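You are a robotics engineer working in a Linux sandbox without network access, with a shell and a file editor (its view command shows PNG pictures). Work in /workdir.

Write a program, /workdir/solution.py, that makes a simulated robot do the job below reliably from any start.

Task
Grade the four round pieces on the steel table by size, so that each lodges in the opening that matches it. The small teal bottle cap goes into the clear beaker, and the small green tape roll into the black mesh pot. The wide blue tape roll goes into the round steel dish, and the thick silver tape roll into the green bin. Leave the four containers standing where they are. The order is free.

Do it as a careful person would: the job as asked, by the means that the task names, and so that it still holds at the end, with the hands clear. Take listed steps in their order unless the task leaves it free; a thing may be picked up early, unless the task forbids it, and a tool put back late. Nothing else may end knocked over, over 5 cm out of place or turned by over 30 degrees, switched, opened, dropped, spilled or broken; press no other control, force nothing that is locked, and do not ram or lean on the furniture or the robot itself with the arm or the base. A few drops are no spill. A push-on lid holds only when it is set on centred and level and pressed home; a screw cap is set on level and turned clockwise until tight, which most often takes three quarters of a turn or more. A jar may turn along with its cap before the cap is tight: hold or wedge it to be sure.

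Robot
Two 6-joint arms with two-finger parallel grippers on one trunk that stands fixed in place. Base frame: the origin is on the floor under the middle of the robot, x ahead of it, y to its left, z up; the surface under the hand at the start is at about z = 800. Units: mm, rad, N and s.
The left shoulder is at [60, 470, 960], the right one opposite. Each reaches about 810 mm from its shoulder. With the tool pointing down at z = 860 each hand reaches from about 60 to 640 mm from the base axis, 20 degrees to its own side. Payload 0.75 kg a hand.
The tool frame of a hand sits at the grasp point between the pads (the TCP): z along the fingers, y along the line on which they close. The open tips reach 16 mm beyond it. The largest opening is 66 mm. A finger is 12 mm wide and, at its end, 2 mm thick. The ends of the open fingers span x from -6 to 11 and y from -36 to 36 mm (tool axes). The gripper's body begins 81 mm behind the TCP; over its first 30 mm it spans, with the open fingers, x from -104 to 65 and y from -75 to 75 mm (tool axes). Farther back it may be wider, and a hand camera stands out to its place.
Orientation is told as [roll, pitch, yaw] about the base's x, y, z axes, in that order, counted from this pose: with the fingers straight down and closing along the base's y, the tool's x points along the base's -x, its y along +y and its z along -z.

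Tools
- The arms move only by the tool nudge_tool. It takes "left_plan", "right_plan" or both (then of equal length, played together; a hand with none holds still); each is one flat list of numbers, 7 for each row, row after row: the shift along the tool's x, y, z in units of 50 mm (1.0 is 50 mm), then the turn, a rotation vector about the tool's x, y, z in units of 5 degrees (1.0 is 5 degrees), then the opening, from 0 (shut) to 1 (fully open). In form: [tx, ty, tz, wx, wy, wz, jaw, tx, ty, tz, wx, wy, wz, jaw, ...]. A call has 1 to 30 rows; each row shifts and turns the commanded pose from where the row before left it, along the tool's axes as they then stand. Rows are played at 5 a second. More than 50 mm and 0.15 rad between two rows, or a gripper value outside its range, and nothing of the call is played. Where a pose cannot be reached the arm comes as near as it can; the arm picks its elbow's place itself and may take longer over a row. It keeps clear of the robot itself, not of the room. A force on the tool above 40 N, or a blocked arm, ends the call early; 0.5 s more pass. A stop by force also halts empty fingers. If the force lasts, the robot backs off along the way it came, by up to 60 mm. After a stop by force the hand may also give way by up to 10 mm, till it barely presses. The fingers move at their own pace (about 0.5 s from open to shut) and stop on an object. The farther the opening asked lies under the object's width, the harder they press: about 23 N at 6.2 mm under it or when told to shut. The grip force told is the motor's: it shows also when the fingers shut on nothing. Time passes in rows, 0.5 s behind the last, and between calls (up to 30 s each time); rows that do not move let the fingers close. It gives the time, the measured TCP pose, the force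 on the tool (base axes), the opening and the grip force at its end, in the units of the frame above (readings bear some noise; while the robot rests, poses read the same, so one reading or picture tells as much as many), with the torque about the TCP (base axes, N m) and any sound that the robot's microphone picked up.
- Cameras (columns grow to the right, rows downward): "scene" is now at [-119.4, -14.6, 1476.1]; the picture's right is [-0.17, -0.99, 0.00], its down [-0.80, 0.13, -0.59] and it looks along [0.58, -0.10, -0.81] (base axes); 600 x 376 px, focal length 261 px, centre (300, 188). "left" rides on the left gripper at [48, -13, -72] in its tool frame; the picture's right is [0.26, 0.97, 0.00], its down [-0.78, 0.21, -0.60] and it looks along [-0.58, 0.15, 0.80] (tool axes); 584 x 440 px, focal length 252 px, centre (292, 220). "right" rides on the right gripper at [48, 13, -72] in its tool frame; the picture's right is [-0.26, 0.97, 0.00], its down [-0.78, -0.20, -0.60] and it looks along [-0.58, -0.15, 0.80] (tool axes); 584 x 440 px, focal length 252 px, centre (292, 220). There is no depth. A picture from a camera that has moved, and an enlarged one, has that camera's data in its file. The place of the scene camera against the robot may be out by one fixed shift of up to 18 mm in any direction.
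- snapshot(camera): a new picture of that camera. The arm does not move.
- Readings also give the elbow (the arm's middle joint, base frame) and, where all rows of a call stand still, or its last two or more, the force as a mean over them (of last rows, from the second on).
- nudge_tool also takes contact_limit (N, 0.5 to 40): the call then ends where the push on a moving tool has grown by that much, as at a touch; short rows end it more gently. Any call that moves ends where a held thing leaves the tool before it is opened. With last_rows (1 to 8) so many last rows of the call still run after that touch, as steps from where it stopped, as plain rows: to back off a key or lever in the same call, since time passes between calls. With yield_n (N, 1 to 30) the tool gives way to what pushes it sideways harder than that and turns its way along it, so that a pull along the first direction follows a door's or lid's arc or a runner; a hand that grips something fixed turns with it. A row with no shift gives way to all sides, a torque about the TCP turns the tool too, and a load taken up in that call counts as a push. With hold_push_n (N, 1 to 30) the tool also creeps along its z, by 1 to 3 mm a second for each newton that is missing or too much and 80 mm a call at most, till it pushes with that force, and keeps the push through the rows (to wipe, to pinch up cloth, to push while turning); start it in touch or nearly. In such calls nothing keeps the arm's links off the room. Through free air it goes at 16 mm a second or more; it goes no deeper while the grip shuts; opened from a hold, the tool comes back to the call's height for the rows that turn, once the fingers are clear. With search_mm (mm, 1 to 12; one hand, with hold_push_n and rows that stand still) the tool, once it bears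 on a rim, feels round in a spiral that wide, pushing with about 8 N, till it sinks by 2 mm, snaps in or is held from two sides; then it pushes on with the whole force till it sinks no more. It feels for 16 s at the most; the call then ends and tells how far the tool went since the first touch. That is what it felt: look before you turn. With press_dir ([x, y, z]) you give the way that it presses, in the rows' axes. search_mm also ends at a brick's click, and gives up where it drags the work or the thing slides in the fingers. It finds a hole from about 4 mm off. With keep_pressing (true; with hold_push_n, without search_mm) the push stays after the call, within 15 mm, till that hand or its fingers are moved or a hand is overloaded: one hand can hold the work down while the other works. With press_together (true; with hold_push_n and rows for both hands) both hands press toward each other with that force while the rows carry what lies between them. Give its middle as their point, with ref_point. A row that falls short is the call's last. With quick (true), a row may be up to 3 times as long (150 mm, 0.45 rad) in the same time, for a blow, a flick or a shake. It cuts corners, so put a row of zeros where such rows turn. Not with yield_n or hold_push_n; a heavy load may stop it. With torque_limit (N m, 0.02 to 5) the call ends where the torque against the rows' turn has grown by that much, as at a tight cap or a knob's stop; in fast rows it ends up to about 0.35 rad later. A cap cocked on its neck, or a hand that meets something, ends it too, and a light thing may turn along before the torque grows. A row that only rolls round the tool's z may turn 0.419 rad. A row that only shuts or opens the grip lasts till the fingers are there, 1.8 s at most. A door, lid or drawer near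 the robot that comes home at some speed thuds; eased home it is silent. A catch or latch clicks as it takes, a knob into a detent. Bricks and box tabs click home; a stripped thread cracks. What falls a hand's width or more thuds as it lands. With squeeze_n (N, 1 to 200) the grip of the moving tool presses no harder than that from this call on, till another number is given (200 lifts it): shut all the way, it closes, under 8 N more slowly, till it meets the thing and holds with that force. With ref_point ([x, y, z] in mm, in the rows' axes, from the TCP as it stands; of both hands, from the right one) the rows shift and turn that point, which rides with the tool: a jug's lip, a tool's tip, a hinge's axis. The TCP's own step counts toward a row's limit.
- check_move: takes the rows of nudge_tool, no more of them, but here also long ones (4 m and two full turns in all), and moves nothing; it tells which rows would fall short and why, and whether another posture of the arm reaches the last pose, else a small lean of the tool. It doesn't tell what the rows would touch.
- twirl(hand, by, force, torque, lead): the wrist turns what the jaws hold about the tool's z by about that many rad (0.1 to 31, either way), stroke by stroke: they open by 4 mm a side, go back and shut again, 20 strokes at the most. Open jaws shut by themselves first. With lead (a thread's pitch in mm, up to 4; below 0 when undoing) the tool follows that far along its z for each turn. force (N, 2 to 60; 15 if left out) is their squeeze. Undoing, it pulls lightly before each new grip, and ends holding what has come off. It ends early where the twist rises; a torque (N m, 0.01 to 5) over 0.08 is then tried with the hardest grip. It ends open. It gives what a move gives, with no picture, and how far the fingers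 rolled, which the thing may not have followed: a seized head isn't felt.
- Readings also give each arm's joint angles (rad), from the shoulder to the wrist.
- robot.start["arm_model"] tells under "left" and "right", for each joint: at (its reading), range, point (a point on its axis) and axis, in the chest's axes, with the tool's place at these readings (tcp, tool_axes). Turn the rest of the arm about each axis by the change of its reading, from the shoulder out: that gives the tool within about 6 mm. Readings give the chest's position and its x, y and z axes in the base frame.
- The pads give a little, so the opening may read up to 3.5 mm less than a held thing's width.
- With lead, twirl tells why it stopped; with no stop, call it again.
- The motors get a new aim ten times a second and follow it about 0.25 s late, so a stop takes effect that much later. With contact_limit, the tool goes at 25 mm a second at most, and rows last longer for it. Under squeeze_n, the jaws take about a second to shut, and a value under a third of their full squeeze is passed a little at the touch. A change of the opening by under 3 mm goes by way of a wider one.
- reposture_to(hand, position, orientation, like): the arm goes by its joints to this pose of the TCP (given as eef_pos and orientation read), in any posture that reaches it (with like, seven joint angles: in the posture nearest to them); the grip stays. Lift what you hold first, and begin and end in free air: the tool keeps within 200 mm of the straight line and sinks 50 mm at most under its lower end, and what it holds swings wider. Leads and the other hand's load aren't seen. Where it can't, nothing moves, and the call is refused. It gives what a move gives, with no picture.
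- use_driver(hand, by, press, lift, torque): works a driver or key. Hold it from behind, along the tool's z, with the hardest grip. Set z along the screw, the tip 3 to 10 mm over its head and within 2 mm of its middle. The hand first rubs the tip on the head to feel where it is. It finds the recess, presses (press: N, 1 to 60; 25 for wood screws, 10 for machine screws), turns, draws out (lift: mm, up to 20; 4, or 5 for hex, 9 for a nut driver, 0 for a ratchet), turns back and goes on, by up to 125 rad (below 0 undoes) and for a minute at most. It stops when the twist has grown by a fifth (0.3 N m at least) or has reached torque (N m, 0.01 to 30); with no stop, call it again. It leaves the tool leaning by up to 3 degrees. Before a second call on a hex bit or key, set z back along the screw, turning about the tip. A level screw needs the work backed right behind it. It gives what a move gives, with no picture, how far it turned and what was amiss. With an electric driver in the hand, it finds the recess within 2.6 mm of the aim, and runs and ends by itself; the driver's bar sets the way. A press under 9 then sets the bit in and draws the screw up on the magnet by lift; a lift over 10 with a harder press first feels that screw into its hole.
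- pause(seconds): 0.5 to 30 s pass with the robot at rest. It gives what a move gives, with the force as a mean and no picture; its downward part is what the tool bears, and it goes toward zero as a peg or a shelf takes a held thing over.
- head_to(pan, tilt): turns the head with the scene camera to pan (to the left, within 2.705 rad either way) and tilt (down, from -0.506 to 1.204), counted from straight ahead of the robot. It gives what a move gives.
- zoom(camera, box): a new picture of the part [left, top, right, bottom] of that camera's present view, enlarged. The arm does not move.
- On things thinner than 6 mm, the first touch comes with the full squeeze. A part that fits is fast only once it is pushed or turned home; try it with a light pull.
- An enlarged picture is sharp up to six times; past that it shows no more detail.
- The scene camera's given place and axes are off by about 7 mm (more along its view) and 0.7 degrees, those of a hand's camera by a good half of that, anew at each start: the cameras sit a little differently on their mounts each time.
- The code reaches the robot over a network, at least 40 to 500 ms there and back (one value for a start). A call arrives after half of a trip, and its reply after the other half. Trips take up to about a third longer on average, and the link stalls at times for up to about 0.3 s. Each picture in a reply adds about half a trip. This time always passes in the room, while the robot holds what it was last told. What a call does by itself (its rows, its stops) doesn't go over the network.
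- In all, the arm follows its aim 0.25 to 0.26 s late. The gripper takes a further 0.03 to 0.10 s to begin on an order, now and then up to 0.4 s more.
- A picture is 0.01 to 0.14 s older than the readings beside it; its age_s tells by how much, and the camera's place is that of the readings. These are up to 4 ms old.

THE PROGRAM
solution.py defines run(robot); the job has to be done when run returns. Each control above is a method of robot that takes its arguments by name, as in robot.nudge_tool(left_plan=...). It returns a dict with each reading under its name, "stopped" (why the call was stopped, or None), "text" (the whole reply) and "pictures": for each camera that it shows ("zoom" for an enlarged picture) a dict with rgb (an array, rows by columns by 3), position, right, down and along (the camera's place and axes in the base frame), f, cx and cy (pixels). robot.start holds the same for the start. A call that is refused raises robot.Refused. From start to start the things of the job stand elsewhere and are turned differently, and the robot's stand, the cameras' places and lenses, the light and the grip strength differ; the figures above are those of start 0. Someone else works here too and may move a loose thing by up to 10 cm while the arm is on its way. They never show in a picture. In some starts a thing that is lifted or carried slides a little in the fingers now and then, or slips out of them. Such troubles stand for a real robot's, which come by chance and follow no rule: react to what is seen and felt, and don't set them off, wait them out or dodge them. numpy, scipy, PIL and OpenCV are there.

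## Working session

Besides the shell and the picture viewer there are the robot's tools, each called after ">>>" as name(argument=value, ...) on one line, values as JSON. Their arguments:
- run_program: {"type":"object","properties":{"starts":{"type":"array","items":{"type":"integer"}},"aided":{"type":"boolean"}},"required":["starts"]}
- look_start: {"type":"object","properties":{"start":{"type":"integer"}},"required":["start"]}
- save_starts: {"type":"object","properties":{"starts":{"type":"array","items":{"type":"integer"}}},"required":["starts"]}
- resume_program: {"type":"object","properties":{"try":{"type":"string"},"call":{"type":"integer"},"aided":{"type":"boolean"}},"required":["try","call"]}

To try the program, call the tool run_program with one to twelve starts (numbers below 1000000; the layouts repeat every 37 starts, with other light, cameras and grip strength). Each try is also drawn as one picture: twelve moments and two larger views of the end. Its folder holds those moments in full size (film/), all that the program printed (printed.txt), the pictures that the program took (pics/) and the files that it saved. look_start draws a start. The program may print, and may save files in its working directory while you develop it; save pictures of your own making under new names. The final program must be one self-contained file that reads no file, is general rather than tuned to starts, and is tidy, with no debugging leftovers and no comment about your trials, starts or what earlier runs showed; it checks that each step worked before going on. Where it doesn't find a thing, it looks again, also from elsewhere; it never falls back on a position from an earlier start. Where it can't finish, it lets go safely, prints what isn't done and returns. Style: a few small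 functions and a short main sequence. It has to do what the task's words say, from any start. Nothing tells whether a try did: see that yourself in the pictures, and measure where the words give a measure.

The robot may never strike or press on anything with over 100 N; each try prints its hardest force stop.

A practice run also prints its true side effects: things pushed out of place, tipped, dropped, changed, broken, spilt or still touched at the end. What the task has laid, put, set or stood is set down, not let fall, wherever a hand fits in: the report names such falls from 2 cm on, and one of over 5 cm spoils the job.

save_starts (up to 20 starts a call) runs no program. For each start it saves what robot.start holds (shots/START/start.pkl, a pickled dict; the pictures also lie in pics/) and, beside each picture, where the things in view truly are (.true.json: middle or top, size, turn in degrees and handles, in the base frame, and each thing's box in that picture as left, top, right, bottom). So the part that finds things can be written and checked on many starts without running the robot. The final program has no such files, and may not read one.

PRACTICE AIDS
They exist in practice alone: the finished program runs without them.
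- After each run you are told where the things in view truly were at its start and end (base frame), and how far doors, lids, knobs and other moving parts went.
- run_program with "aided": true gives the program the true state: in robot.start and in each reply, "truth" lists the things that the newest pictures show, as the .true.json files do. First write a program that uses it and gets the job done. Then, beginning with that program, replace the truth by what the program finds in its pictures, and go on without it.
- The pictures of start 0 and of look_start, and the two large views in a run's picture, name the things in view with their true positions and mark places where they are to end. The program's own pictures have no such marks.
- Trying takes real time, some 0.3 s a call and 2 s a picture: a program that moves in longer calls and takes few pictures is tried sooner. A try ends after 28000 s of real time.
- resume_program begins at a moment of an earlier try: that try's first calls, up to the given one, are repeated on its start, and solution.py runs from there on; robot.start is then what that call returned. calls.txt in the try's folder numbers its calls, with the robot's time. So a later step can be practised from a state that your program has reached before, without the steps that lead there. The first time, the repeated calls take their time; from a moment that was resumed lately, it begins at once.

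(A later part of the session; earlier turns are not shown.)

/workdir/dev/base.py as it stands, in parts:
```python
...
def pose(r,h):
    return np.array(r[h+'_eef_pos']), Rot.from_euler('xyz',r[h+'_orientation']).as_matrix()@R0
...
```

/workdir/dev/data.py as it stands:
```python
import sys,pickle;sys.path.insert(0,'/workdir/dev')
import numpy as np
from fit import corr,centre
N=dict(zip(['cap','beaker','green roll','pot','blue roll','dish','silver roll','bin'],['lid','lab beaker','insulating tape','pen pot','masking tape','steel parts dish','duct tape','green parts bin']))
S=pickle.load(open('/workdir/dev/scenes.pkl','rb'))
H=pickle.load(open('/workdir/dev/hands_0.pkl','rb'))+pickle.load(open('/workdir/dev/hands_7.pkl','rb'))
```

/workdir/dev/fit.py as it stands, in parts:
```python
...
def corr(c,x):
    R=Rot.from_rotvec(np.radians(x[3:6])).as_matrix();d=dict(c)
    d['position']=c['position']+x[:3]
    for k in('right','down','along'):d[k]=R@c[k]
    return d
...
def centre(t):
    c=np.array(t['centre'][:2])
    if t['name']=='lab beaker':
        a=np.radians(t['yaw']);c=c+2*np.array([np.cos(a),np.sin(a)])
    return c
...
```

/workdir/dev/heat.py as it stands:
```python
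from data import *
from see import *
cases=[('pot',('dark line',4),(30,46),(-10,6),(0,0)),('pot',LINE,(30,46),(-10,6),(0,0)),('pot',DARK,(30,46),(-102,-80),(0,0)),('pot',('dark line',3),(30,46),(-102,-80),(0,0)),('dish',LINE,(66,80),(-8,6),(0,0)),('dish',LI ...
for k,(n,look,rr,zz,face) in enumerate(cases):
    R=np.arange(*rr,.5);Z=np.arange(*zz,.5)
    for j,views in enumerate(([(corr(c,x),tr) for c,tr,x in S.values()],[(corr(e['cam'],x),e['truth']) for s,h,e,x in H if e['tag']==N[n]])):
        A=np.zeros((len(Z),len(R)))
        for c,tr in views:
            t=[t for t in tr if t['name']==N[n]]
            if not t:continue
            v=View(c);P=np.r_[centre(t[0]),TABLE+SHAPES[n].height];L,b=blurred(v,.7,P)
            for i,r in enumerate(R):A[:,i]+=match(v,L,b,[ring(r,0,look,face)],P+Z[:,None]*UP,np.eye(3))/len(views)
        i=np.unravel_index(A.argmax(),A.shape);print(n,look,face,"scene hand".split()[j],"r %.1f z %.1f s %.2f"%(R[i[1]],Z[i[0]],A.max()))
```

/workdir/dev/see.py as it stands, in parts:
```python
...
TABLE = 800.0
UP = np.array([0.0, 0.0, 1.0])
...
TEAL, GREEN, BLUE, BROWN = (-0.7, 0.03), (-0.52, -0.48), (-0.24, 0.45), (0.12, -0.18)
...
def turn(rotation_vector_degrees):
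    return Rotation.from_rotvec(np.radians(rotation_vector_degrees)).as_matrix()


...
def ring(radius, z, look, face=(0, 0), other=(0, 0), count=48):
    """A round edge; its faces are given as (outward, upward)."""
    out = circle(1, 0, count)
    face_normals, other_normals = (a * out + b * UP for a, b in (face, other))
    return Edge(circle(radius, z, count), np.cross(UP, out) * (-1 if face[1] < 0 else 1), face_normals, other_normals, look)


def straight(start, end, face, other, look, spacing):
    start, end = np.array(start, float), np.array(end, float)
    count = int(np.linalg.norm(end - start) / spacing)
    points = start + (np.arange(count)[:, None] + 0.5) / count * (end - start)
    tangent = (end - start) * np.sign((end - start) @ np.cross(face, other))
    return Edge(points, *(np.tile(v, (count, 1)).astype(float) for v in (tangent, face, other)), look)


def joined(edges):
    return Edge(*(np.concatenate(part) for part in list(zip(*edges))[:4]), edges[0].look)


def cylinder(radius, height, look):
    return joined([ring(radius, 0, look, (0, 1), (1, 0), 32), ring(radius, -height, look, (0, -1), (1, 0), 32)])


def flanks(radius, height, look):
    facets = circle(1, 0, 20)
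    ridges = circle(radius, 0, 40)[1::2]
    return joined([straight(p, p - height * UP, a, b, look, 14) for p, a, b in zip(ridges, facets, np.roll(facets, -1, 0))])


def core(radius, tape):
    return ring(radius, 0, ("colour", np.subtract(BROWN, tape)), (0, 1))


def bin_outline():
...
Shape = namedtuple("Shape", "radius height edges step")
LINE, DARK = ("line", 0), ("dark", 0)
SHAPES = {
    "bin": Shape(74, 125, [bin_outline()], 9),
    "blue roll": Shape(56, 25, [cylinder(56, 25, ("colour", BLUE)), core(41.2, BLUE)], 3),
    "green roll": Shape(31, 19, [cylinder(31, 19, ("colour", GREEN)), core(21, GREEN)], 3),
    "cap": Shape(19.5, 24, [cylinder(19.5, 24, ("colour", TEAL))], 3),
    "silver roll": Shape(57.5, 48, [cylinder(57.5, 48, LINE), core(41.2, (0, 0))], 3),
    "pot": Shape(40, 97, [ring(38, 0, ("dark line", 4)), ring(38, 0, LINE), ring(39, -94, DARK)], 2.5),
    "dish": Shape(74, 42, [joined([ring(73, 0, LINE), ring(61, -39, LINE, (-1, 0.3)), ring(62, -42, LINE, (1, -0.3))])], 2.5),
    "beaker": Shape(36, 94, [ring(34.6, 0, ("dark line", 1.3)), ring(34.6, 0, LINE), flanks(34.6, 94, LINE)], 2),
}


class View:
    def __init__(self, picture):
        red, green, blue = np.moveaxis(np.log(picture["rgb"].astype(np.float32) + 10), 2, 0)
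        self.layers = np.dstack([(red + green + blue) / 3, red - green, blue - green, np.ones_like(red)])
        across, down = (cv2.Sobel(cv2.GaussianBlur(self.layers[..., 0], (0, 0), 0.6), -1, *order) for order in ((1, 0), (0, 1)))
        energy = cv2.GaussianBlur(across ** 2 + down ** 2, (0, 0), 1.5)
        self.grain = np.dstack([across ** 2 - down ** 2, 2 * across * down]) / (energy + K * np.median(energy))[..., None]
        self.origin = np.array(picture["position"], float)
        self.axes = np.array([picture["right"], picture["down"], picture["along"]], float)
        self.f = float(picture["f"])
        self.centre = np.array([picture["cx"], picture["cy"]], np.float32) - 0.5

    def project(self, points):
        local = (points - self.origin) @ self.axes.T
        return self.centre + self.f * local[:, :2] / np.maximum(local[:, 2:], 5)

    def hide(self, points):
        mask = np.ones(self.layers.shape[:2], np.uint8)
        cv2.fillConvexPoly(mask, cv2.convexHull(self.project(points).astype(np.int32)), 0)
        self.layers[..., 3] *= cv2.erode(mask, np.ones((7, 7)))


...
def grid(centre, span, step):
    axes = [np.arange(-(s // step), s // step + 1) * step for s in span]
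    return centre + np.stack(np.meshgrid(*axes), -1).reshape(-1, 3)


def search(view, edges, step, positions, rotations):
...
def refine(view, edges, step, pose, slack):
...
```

```bash
cd /workdir/dev; python3 - <<'E'
s=open('see.py').read()
s=s.replace("np.cross(UP, out) * (-1 if face[1] < 0 else 1)","np.cross(UP, out) * (face[1] * other[0] or 1)")
open('see.py','w').write(s)
s=open('heat.py').read()
a=s.index('cases=');b=s.index('for k,')
s=s[:a]+'''cases=[('pot',DARK,(34,46),(-5,6),((0,1),(1,0))),('pot',DARK,(32,44),(-5,6),((0,1),(-1,0))),('pot',DARK,(34,46),(-12,0),((0,-1),(1,0))),('pot',DARK,(32,44),(-12,0),((0,-1),(-1,0))),
('pot',DARK,(34,46),(-102,-88),((0,-1),(1,0))),('pot',DARK,(34,46),(-98,-80),((0,1),(1,0))),
('dish',LINE,(54,72),(-46,-20),((-1,.3),)),('dish',LINE,(54,72),(-46,-20),((1,-.3),)),('dish',LINE,(66,80),(-8,6),((-1,.3),)),('dish',LINE,(66,80),(-8,6),((1,-.3),)),
('cap',('colour',TEAL),(15,24),(-5,4),((0,1),(1,0))),('cap',('colour',TEAL),(15,24),(-28,-20),((0,-1),(1,0))),
('green roll',('colour',GREEN),(27,35),(-4,4),((0,1),(1,0))),('green roll',('colour',GREEN),(27,35),(-23,-15),((0,-1),(1,0))),('green roll',core(21,GREEN).look,(17,25),(-4,4),((0,1),)),
('blue roll',('colour',BLUE),(52,60),(-4,4),((0,1),(1,0))),('blue roll',('colour',BLUE),(52,60),(-29,-21),((0,-1),(1,0))),('blue roll',core(21,BLUE).look,(37,45),(-4,4),((0,1),)),
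('silver roll',LINE,(52,62),(-4,4),((0,1),(1,0))),('silver roll',LINE,(52,62),(-52,-44),((0,-1),(1,0))),('silver roll',core(21,(0,0)).look,(37,45),(-4,4),((0,1),)),
]
'''+s[b:].replace('look,face)]','look,*face)]')
open('heat.py','w').write(s)
E
python3 heat.py
```

```text
pot ('dark', 0) ((0, 1), (1, 0)) scene r 41.5 z -1.5 s 0.62
pot ('dark', 0) ((0, 1), (1, 0)) hand r 40.5 z -1.5 s 0.49
pot ('dark', 0) ((0, 1), (-1, 0)) scene r 37.5 z -2.5 s 0.55
pot ('dark', 0) ((0, 1), (-1, 0)) hand r 36.5 z -3.5 s 0.17
pot ('dark', 0) ((0, -1), (1, 0)) scene r 41.5 z -4.0 s 0.45
pot ('dark', 0) ((0, -1), (1, 0)) hand r 42.0 z -4.0 s 0.21
pot ('dark', 0) ((0, -1), (-1, 0)) scene r 37.5 z -5.0 s 0.55
pot ('dark', 0) ((0, -1), (-1, 0)) hand r 37.5 z -7.0 s 0.44
pot ('dark', 0) ((0, -1), (1, 0)) scene r 41.0 z -95.5 s 0.63
pot ('dark', 0) ((0, -1), (1, 0)) hand r 40.0 z -89.0 s 0.21
pot ('dark', 0) ((0, 1), (1, 0)) scene r 40.0 z -87.0 s 0.65
pot ('dark', 0) ((0, 1), (1, 0)) hand r 41.0 z -90.5 s 0.53
dish ('line', 0) ((-1, 0.3),) scene r 63.0 z -29.5 s 0.88
dish ('line', 0) ((-1, 0.3),) hand r 61.5 z -26.5 s 0.73
dish ('line', 0) ((1, -0.3),) scene r 64.0 z -31.0 s 1.03
dish ('line', 0) ((1, -0.3),) hand r 54.0 z -46.0 s 0.00
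dish ('line', 0) ((-1, 0.3),) scene r 74.0 z -1.0 s 1.00
dish ('line', 0) ((-1, 0.3),) hand r 73.0 z 0.0 s 0.80
dish ('line', 0) ((1, -0.3),) scene r 73.0 z -2.5 s 0.91
dish ('line', 0) ((1, -0.3),) hand r 66.0 z -8.0 s 0.00
cap ('colour', (-0.7, 0.03)) ((0, 1), (1, 0)) scene r 18.0 z -0.5 s 0.61
cap ('colour', (-0.7, 0.03)) ((0, 1), (1, 0)) hand r 19.0 z -1.0 s 0.48
cap ('colour', (-0.7, 0.03)) ((0, -1), (1, 0)) scene r 18.0 z -26.0 s 0.64
cap ('colour', (-0.7, 0.03)) ((0, -1), (1, 0)) hand r 19.0 z -27.0 s 0.19
green roll ('colour', (-0.52, -0.48)) ((0, 1), (1, 0)) scene r 30.5 z 0.5 s 0.67
green roll ('colour', (-0.52, -0.48)) ((0, 1), (1, 0)) hand r 31.0 z 0.0 s 0.65
green roll ('colour', (-0.52, -0.48)) ((0, -1), (1, 0)) scene r 29.5 z -21.0 s 0.64
green roll ('colour', (-0.52, -0.48)) ((0, -1), (1, 0)) hand r 31.0 z -19.5 s 0.35
green roll ('colour', array([0.64, 0.3 ])) ((0, 1),) scene r 20.5 z 0.0 s 0.67
green roll ('colour', array([0.64, 0.3 ])) ((0, 1),) hand r 20.5 z 0.5 s 0.61
blue roll ('colour', (-0.24, 0.45)) ((0, 1), (1, 0)) scene r 56.0 z -0.5 s 0.69
blue roll ('colour', (-0.24, 0.45)) ((0, 1), (1, 0)) hand r 56.0 z 0.0 s 0.70
blue roll ('colour', (-0.24, 0.45)) ((0, -1), (1, 0)) scene r 55.5 z -25.0 s 0.69
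blue roll ('colour', (-0.24, 0.45)) ((0, -1), (1, 0)) hand r 56.0 z -22.5 s 0.18
blue roll ('colour', array([ 0.36, -0.63])) ((0, 1),) scene r 41.0 z 0.0 s 0.70
blue roll ('colour', array([ 0.36, -0.63])) ((0, 1),) hand r 41.0 z 0.5 s 0.69
silver roll ('line', 0) ((0, 1), (1, 0)) scene r 57.5 z 0.0 s 1.17
silver roll ('line', 0) ((0, 1), (1, 0)) hand r 57.5 z 0.5 s 0.83
silver roll ('line', 0) ((0, -1), (1, 0)) scene r 57.5 z -48.0 s 0.79
silver roll ('line', 0) ((0, -1), (1, 0)) hand r 57.5 z -47.0 s 0.02
silver roll ('colour', array([ 0.12, -0.18])) ((0, 1),) scene r 40.5 z -0.5 s 0.71
silver roll ('colour', array([ 0.12, -0.18])) ((0, 1),) hand r 41.0 z 0.0 s 0.69
```

```bash
cd /workdir/dev; python3 - <<'E'
s=open('see.py').read()
a=s.index('SHAPES = {');b=s.index('class View')
s=s[:a]+'''SHAPES = {
    "bin": Shape(74, 125, [bin_outline()], 9),
    "blue roll": Shape(56, 25, [cylinder(56, 0, -25, ("colour", BLUE)), core(41, BLUE)], 3),
    "green roll": Shape(31, 19, [cylinder(31, 0, -19, ("colour", GREEN)), core(20.6, GREEN)], 3),
    "cap": Shape(19.5, 24, [cylinder(19, -1, -24.5, ("colour", TEAL))], 3),
    "silver roll": Shape(57.5, 48, [cylinder(57.5, 0, -48, LINE), core(41, (0, 0))], 3),
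    "pot": Shape(40, 97, [ring(39.4, -3.5, ("dark line", 4.5)), ring(39.4, -3.5, LINE), cylinder(41, -90, -96, DARK)], 2.5),
    "dish": Shape(74, 42, [joined([ring(73.3, -0.5, LINE, count=64), ring(63, -30, LINE, (-1, 0.3)), ring(64, -31, LINE, (1, -0.3))])], 2.5),
    "beaker": Shape(36, 94, [ring(34.6, 0, ("dark line", 1.3)), ring(34.6, 0, LINE), flanks(34.6, 94, LINE)], 2),
}


'''+s[b:]
s=s.replace("def cylinder(radius, height, look):\n    return joined([ring(radius, 0, look, (0, 1), (1, 0), 32), ring(radius, -height, look,","def cylinder(radius, top, foot, look):\n    return joined([ring(radius, top, look, (0, 1), (1, 0), 32), ring(radius, foot, look,")
open('see.py','w').write(s)
E
python3 t_scene.py "pot,dish,beaker" -v
```

```text
pot 0 true 0.53 0.53 false 0.29 0.31 pen pot 98 err [1. 0. 0.] 
pot 1 true 0.65 0.66 false 0.30 0.31 pen pot 97 err [1. 1. 0.] 
pot 2 true 0.61 0.65 false 0.29 0.30 lab beaker 13 err [4. 0. 0.] 
pot 3 true 0.54 0.55 false 0.36 0.39 pen pot 57 err [ 0. -1.  0.] 
pot 5 true 0.66 0.66 false 0.31 0.32 lab beaker 25 err [5. 0. 0.] 
pot 6 true 0.54 0.54 false 0.37 0.40 lab beaker 21 err [ 3. -0.  0.] 
pot 7 true 0.61 0.62 false 0.29 0.33 pen pot 97 err [-1. -1.  0.] 
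pot 10 true 0.64 0.66 false 0.34 0.37 lab beaker 26 err [2. 1. 0.] 
pot 14 true 0.63 0.65 false 0.26 0.29 insulating tape 32 err [ 2. -0.  0.] 
pot 16 true 0.68 0.72 false 0.27 0.29 lab beaker 83 err [ 5. -1.  0.] 
pot 17 true 0.61 0.66 false 0.28 0.30 lid 69 err [ 2. -1.  0.] 
pot 19 true 0.62 0.63 false 0.30 0.31 insulating tape 87 err [1. 0. 0.] 
pot true min [0.53 0.53] mean [0.61 0.63] false max [0.37 0.4 ] gap min [0.17 0.15] t 0.5
dish 0 true 0.95 1.00 false 0.29 0.31 masking tape 25 err [-0. -1.  0.] 
dish 1 true 0.91 1.02 false 0.31 0.33 masking tape 34 err [-1. -0.  0.] 
dish 2 true 0.80 0.95 false 0.30 0.31 masking tape 19 err [ 1. -1.  0.] 
dish 3 true 0.75 0.96 false 0.40 0.53 duct tape 73 err [-4.  0.  0.] 
dish 5 true 0.90 0.95 false 0.32 0.34 masking tape 30 err [ 2. -1.  0.] 
dish 6 true 0.89 1.02 false 0.33 0.36 duct tape 20 err [-1.  0.  0.] 
dish 7 true 0.71 0.96 false 0.31 0.33 duct tape 25 err [-4. -0.  0.] 
dish 10 true 0.89 1.03 false 0.30 0.31 masking tape 44 err [ 1. -1.  0.] 
dish 14 true 0.72 0.98 false 0.30 0.32 green parts bin 231 err [1. 1. 0.] 
dish 16 true 0.89 0.96 false 0.31 0.33 duct tape 19 err [4. 0. 0.] 
dish 17 true 0.67 1.00 false 0.36 0.38 masking tape 3 err [-0. -0.  0.] 
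dish 19 true 0.91 1.03 false 0.29 0.32 masking tape 33 err [-0. -1.  0.] 
dish true min [0.67 0.95] mean [0.83 0.99] false max [0.4  0.53] gap min [0.31 0.43] t 0.4
beaker 0 true 0.79 0.82 false 0.49 0.53 masking tape 63 err [-0.  1.  0.] 
beaker 1 true 0.75 0.85 false 0.56 0.61 duct tape 52 err [ 1. -0.  0.] 
beaker 2 true 0.67 0.70 false 0.50 0.52 pen pot 86 err [1. 1. 0.] 
beaker 3 true 0.68 0.82 false 0.45 0.53 masking tape 33 err [-1. -0.  0.] 
beaker 5 true 0.50 0.58 false 0.54 0.62 duct tape 27 err [-1.  2.  0.] 
beaker 6 true 0.85 0.86 false 0.51 0.59 duct tape 38 err [-1.  0.  0.] 
beaker 7 true 0.82 0.86 false 0.47 0.59 duct tape 51 err [-1.  0.  0.] 
beaker 10 true 0.72 0.81 false 0.52 0.55 masking tape 81 err [-1. -1.  0.] 
beaker 14 true 0.61 0.68 false 0.54 0.55 duct tape 71 err [-0.  0.  0.] 
beaker 16 true 0.59 0.63 false 0.53 0.58 duct tape 48 err [-0. -1.  0.] 
beaker 17 true 0.59 0.68 false 0.50 0.53 masking tape 45 err [ 1. -0.  0.] 
beaker 19 true 0.67 0.69 false 0.49 0.59 duct tape 63 err [1. 1. 0.] 
beaker true min [0.5  0.58] mean [0.69 0.75] false max [0.56 0.62] gap min [-0.04 -0.04] t 0.9
```

```bash
cd /workdir/dev; cat >> see.py <<'E'


def finger(opening, side, back):
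    """The four corners of a finger's cross-section, so far back from its tip, in tool axes."""
    inner, outer = opening / 2 + 0.085 * back, opening / 2 + min(1.56 + 0.43 * back, 26)
    near, far = 8.9 + 0.2 * back, -0.8 - 0.33 * back
    return np.array([[x, side * y, 16 - back] for x, y in ((near, outer), (near, inner), (far, inner), (far, outer))])


def finger_outline(opening):
    edges = []
    for side in (-1, 1):
        tip, root = finger(opening, side, 0), finger(opening, side, 40)
        edges += [(tip[0], root[0], (1, 0, 0), (0, side, 0.4)), (tip[2], root[2], (0, -side, 0), (-1, 0, 0.3)),
                  (tip[0], tip[2], (0, -side, 0), UP)]
    return [joined([straight(*edge, DARK, 2) for edge in edges])]
E
cat > t_hand.py <<'E'
from data import *
from see import *
from base import pose
import time
names=sys.argv[1].split(',') if len(sys.argv)>1 and sys.argv[1]!='all' else list(SHAPES)
rng=np.random.default_rng(0)
st={s:pickle.load(open(f'/workdir/shots/{s}/start.pkl','rb')) for s in (0,1,2,7,10,14)}
def tool(s,h,c):
    p,R=pose(st[s],h);c0=st[s]['pictures'][h];A0=np.array([c0[k] for k in('right','down','along')]);A=np.array([c[k] for k in('right','down','along')])
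    R1=A.T@A0@R;return c['position']-R1@R.T@(c0['position']-p),R1
M={}
for n in names:
    sh=SHAPES[n];out=[];t0=time.time()
    for s,h,e,x in H:
        if e['tag']!=N[n]:continue
        t=[t for t in e['truth'] if t['name']==N[n]]
        if not t:continue
        c=e['cam'];v=View(c);p,R=tool(s,h,c)
        fo=finger_outline(66);f=refine(v,fo,1.5,search(v,fo,1.5,grid(p,(12,12,12),1.5),[R]),[5,5,5,0,0,0])
        M.setdefault((s,h),[]).append(np.r_[R.T@(f.position-p),f.score])
        for sd in(-1,1):v.hide(f.position+np.vstack([finger(66,sd,b) for b in(0,57,68)])@R.T)
        vc=View(corr(c,x));P=np.r_[centre(t[0]),TABLE+sh.height];Q=v.origin+v.axes.T@vc.axes@(P-vc.origin)
        uv=v.project(Q[None])[0]
        if not(0<uv[1]<440):continue
        yaw=t[0]['yaw'] if n=='bin' else 0
        t1=time.time()
        G=grid(Q+rng.uniform(-1,1,3)*[20,20,10],(45,45,20),sh.step);rots=[turn([0,0,yaw+a]) for a in ((-8,-4,0,4,8) if n=='bin' else [0])]
        a=search(v,sh.edges,sh.step,G,rots);T=float(os.environ.get('T',0));f=refine(v,sh.edges,sh.step,a,[8,8,8,T,T,5*(n=='bin')]);t1=time.time()-t1
        d=np.linalg.norm(G-Q,axis=1);b=refine(v,sh.edges,sh.step,search(v,sh.edges,sh.step,G[np.linalg.norm((G-Q)[:,:2],axis=1)>30],rots),[2,2,2,0,0,0])
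        if '-v' in sys.argv:print(n,s,h,'dist %d'%np.linalg.norm(Q-v.origin),uv.round(),'score %.2f %.2f false %.2f'%(a.score,f.score,b.score),(f.position-Q).round(1),'t %.1f'%t1)
        out.append(np.r_[f.score,b.score,f.position-Q])
    out=np.array(out);print(n,len(out),'score min %.2f mean %.2f false max %.2f'%(out[:,0].min(),out[:,0].mean(),out[:,1].max()),'err mean',out[:,2:].mean(0).round(1),'sd',out[:,2:].std(0).round(1),'max',abs(out[:,2:]).max(0).round(1))
if '-m' in sys.argv:
  for k,v in M.items():print(k,np.mean(v,0).round(2),np.std(v,0).round(2),np.min(v,0)[3].round(2))
E
python3 t_hand.py all -m; T=3 python3 t_hand.py all
```

```text
bin 12 score min 0.18 mean 0.52 false max 0.44 err mean [-0.1  5.7 -3.6] sd [11.  15.8  7.8] max [26.3 50.8 25.4]
blue roll 12 score min 0.61 mean 0.68 false max 0.22 err mean [-0.2 -0.1  0.8] sd [0.2 0.3 0.7] max [0.5 0.5 2.2]
green roll 11 score min 0.59 mean 0.64 false max 0.12 err mean [-0.1 -0.3  0.8] sd [0.6 1.2 2.7] max [1.8 3.8 8.4]
cap 8 score min 0.46 mean 0.58 false max 0.52 err mean [ 1.5 -0.4 -4.2] sd [2.4 3.5 4.1] max [6.1 6.5 9.3]
silver roll 12 score min 0.61 mean 0.72 false max 0.26 err mean [-0.3 -0.2  0.7] sd [0.5 0.4 0.5] max [1.4 0.8 1.3]
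pot 12 score min 0.43 mean 0.58 false max 0.34 err mean [-0.5 -0.3  3.1] sd [2.1 1.2 3.6] max [4.3 2.  8.9]
dish 12 score min 0.68 mean 0.86 false max 0.42 err mean [ 0.7 -1.6  0.9] sd [1.7 1.8 1.8] max [3.5 4.  5. ]
beaker 12 score min 0.49 mean 0.66 false max 0.37 err mean [0.1 0.1 0.6] sd [1.1 0.6 1. ] max [2.  1.3 2.4]
(0, 'right') [ 7.43  2.73 -6.39  0.64] [0.2  0.15 0.62 0.11] 0.4
(1, 'right') [ 0.35  1.06 -1.76  0.67] [0.1  0.04 0.32 0.07] 0.55
(2, 'right') [-1.57  0.37  0.04  0.66] [0.15 0.07 0.52 0.08] 0.54
(7, 'right') [ 2.69  4.03 -1.06  0.69] [0.13 0.07 0.45 0.05] 0.64
(10, 'right') [-9.3   0.95  6.98  0.6 ] [0.38 0.19 1.04 0.07] 0.5
(14, 'right') [ 2.53  0.17 -1.28  0.64] [0.13 0.07 0.59 0.09] 0.44
(0, 'left') [-0.25  2.02  1.86  0.73] [0.04 0.02 0.04 0.02] 0.72
(1, 'left') [-2.    4.45  0.73  0.64] [0.93 1.   3.05 0.07] 0.53
(2, 'left') [-2.59  5.17  1.99  0.72] [0.08 0.04 0.29 0.04] 0.66
(7, 'left') [ 3.99 -1.83  4.21  0.72] [0.05 0.06 0.13 0.02] 0.68
(10, 'left') [-1.81 -2.65 -0.75  0.61] [1.19 1.09 3.71 0.07] 0.48
(14, 'left') [-8.12 -0.76  6.4   0.73] [0.04 0.02 0.13 0.01] 0.72
bin 12 score min 0.18 mean 0.52 false max 0.44 err mean [-0.6  6.1 -3.3] sd [10.8 15.4  7.6] max [26.8 49.2 24.2]
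blue roll 12 score min 0.61 mean 0.69 false max 0.22 err mean [0.  0.  0.6] sd [0.1 0.2 0.6] max [0.2 0.3 2.1]
green roll 11 score min 0.59 mean 0.65 false max 0.12 err mean [-0.1 -0.3  0.8] sd [0.6 1.1 2.5] max [1.7 3.8 7.8]
cap 8 score min 0.46 mean 0.58 false max 0.52 err mean [ 1.8 -1.  -4.6] sd [2.5 3.8 3.8] max [5.8 7.7 8.7]
silver roll 12 score min 0.62 mean 0.74 false max 0.26 err mean [-0.3 -0.1  0.4] sd [0.4 0.2 0.4] max [1.2 0.4 1. ]
pot 12 score min 0.49 mean 0.61 false max 0.34 err mean [-1.  -0.3  2.7] sd [2.6 1.2 3.4] max [5.4 3.2 8.3]
dish 12 score min 0.73 mean 0.95 false max 0.42 err mean [ 0.4 -0.3  0.9] sd [0.9 1.4 1.6] max [1.6 2.6 4.4]
beaker 12 score min 0.56 mean 0.69 false max 0.37 err mean [0.1 0.1 0.2] sd [0.8 0.5 1.2] max [1.9 0.9 2.1]
```

```bash
cd /workdir/dev; python3 - <<'E'
s=open('t_hand.py').read()
s=s.replace("out.append(np.r_[f.score,b.score,f.position-Q])","up=v.axes.T@vc.axes@UP;print(n,s,h,'dist %d'%np.linalg.norm(Q-v.origin),'true tilt',np.degrees(up[:2]).round(1),'err',np.degrees((f.rotation[:,2]-up)[:2]).round(1),(f.position-Q).round(1)) if '-t' in sys.argv else 0;out.append(np.r_[f.score,b.score,f.position-Q])")
open('t_hand.py','w').write(s)
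E
T=6 python3 t_hand.py "blue roll,silver roll,green roll,pot,cap" -t
```

```text
blue roll 0 left dist 229 true tilt [2.4 1.2] err [-1.7 -0. ] [-0.1 -0.1 -0.7]
blue roll 0 left dist 150 true tilt [2.1 1.1] err [-0.   0.1] [-0.1  0.1  0.2]
blue roll 1 left dist 235 true tilt [-1.2  1.7] err [ 1.6 -0.7] [0.1 0.4 2.1]
blue roll 1 left dist 153 true tilt [-0.6  1.8] err [-0.1 -0.3] [0.  0.1 0.3]
blue roll 2 left dist 245 true tilt [0.5 1.8] err [ 0.3 -0.9] [-0.1 -0.1  0.9]
blue roll 2 left dist 160 true tilt [0.5 1.7] err [ 0.1 -0.4] [-0.1  0.1  0.5]
blue roll 7 left dist 230 true tilt [-0.4  3.2] err [ 2.1 -0.8] [0.4 0.  1.1]
blue roll 7 left dist 148 true tilt [-0.4  3. ] err [ 0.8 -0.2] [0.2 0.  0.5]
blue roll 10 left dist 238 true tilt [-2.8 -1.8] err [1.  0.7] [0.1 0.1 0.4]
blue roll 10 left dist 158 true tilt [-2.7 -1.3] err [0.4 0.2] [0.  0.1 0.3]
blue roll 14 left dist 249 true tilt [0.9 2.6] err [0.2 0.3] [-0.   0.1  0.5]
blue roll 14 left dist 167 true tilt [0.8 2.6] err [0.2 0. ] [0.1 0.1 0.3]
blue roll 12 score min 0.62 mean 0.69 false max 0.23 err mean [0.  0.1 0.5] sd [0.2 0.1 0.6] max [0.4 0.4 2.1]
silver roll 0 right dist 199 true tilt [ 1.4 -2.4] err [-1.   0.6] [-0.9 -0.   0.6]
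silver roll 0 right dist 137 true tilt [ 1.4 -2.3] err [-0.8  0.2] [-0.6  0.   0.2]
silver roll 1 right dist 216 true tilt [-1.2  1.9] err [-0.3  0.2] [-0.4 -0.1  0.4]
silver roll 1 right dist 148 true tilt [-1.1  1.7] err [-0.5  0.1] [-0.3 -0.  -0. ]
silver roll 2 right dist 214 true tilt [-1.4 -0.4] err [0.2 0. ] [-0.2 -0.1  0.6]
silver roll 2 right dist 149 true tilt [-1.6 -0.4] err [-0.2 -0.3] [-0.  -0.2  0. ]
silver roll 7 right dist 213 true tilt [1.6 1.3] err [ 1.1 -0.4] [ 0.9 -0.2 -0.2]
silver roll 7 right dist 147 true tilt [0.9 1.4] err [ 0.2 -0.6] [-0.  -0.2  0.4]
silver roll 10 right dist 222 true tilt [0.4 2.5] err [-0.3 -1.6] [-0.2 -0.4  0.9]
silver roll 10 right dist 157 true tilt [0.  2.3] err [-0.2 -0.5] [-0.2 -0.1  0.5]
silver roll 14 right dist 222 true tilt [-0.9  0.7] err [-0.7  0.2] [-0.2 -0.  -0.1]
silver roll 14 right dist 155 true tilt [-1.3  0.9] err [ 0.4 -0.3] [ 0.1 -0.   0.4]
silver roll 12 score min 0.62 mean 0.75 false max 0.23 err mean [-0.2 -0.1  0.3] sd [0.4 0.1 0.3] max [0.9 0.4 0.9]
green roll 0 right dist 215 true tilt [ 2.3 -2. ] err [0.5 2.4] [ 0.4  0.4 -1. ]
green roll 0 right dist 145 true tilt [ 2.  -2.1] err [-0.4  0.7] [-0.2 -0.   0.3]
green roll 1 right dist 241 true tilt [-2.   1.1] err [-0.  -2.3] [ 0.5  0.5 -2.5]
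green roll 1 right dist 160 true tilt [-5.8  1.8] err [ 4.8 -2.7] [ 0.2 -0.3  1.2]
green roll 2 right dist 239 true tilt [-2.  -0.8] err [ 1.2 -1.1] [0.1 0.  0.1]
green roll 2 right dist 158 true tilt [-0.1 -0.4] err [-0.9 -0.2] [-0.4 -0.2  0.6]
green roll 7 right dist 153 true tilt [-0.1  1.6] err [ 1.5 -0.3] [0.3 0.  0.2]
green roll 10 right dist 259 true tilt [-2.3  0. ] err [ 0.1 -2.1] [-1.7 -3.8  7.6]
green roll 10 right dist 167 true tilt [-2.1  1. ] err [ 1.1 -2.1] [-0.1 -0.2  0.5]
green roll 14 right dist 239 true tilt [-2.5  0.6] err [ 1.5 -2. ] [-0.  -0.3  0.9]
green roll 14 right dist 167 true tilt [-2.1 -0.6] err [ 0.5 -2. ] [-0.2 -0.4  0.9]
green roll 11 score min 0.59 mean 0.65 false max 0.12 err mean [-0.1 -0.4  0.8] sd [0.6 1.1 2.4] max [1.7 3.8 7.6]
pot 0 right dist 148 true tilt [ 2.4 -1.8] err [-0.3 -1.2] [ 0.9 -1.5 -4.2]
pot 0 right dist 104 true tilt [ 1.6 -2.4] err [0.8 0.7] [ 0.2 -0.6 -0.3]
pot 1 right dist 166 true tilt [-3.7  0.1] err [ 1.4 -1. ] [ 4.8 -0.7  3.1]
pot 1 right dist 113 true tilt [-1.4  1.2] err [ 0.3 -0.4] [-1.9 -1.6  3.9]
pot 2 right dist 167 true tilt [-3.  -1.1] err [1.7 0.5] [-4.  -0.2  6.1]
pot 2 right dist 115 true tilt [0.6 0.7] err [-1.6 -1. ] [-0.9 -0.5 -1.5]
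pot 7 right dist 159 true tilt [1.6 2.1] err [-1.3 -2.1] [-0.6 -3.  -1.4]
pot 7 right dist 122 true tilt [ 0.2 -0. ] err [1.5 0.6] [-4.2 -0.2  3.7]
pot 10 right dist 185 true tilt [-1.3 -1.3] err [0.8 1.8] [-0.3 -1.2  8.7]
pot 10 right dist 130 true tilt [-1.1  0.6] err [ 0.4 -0.1] [-3.5 -0.6  3.6]
pot 14 right dist 175 true tilt [-2.8 -0.9] err [1.6 1.4] [1.8 0.5 8.3]
pot 14 right dist 132 true tilt [-1.1  0.1] err [-0.1 -0.1] [-2.9 -0.2  3. ]
pot 12 score min 0.48 mean 0.61 false max 0.34 err mean [-0.9 -0.8  2.7] sd [2.5 0.9 3.8] max [4.8 3.  8.7]
cap 0 right dist 221 true tilt [ 3. -1.] err [-4.5  0. ] [ 0.4  1.8 -8.2]
cap 0 right dist 141 true tilt [ 2.2 -1.6] err [-0.4  1.7] [-0.7  0.2 -0.4]
cap 1 left dist 143 true tilt [-2.3  2.8] err [ 1.1 -3. ] [ 1.4 -1.5 -0.7]
cap 2 left dist 147 true tilt [-0.8  0. ] err [ 1.  -0.8] [-0.   0.4  1. ]
cap 7 left dist 247 true tilt [0.7 2.6] err [-1.3 -2.5] [ 0.8 -2.2 -8.3]
cap 7 left dist 165 true tilt [0.5 2.4] err [ 0.  -3.4] [ 0.2 -2.3 -6. ]
cap 10 left dist 136 true tilt [-2.7  0.3] err [ 5.3 -0.8] [ 1.4 -0.8 -0.4]
cap 14 right dist 135 true tilt [-0.5 -1.6] err [0.5 2.3] [ 5.6  5.8 -8.2]
cap 8 score min 0.46 mean 0.58 false max 0.49 err mean [ 1.1  0.2 -3.9] sd [1.8 2.5 3.9] max [5.6 5.8 8.3]
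```

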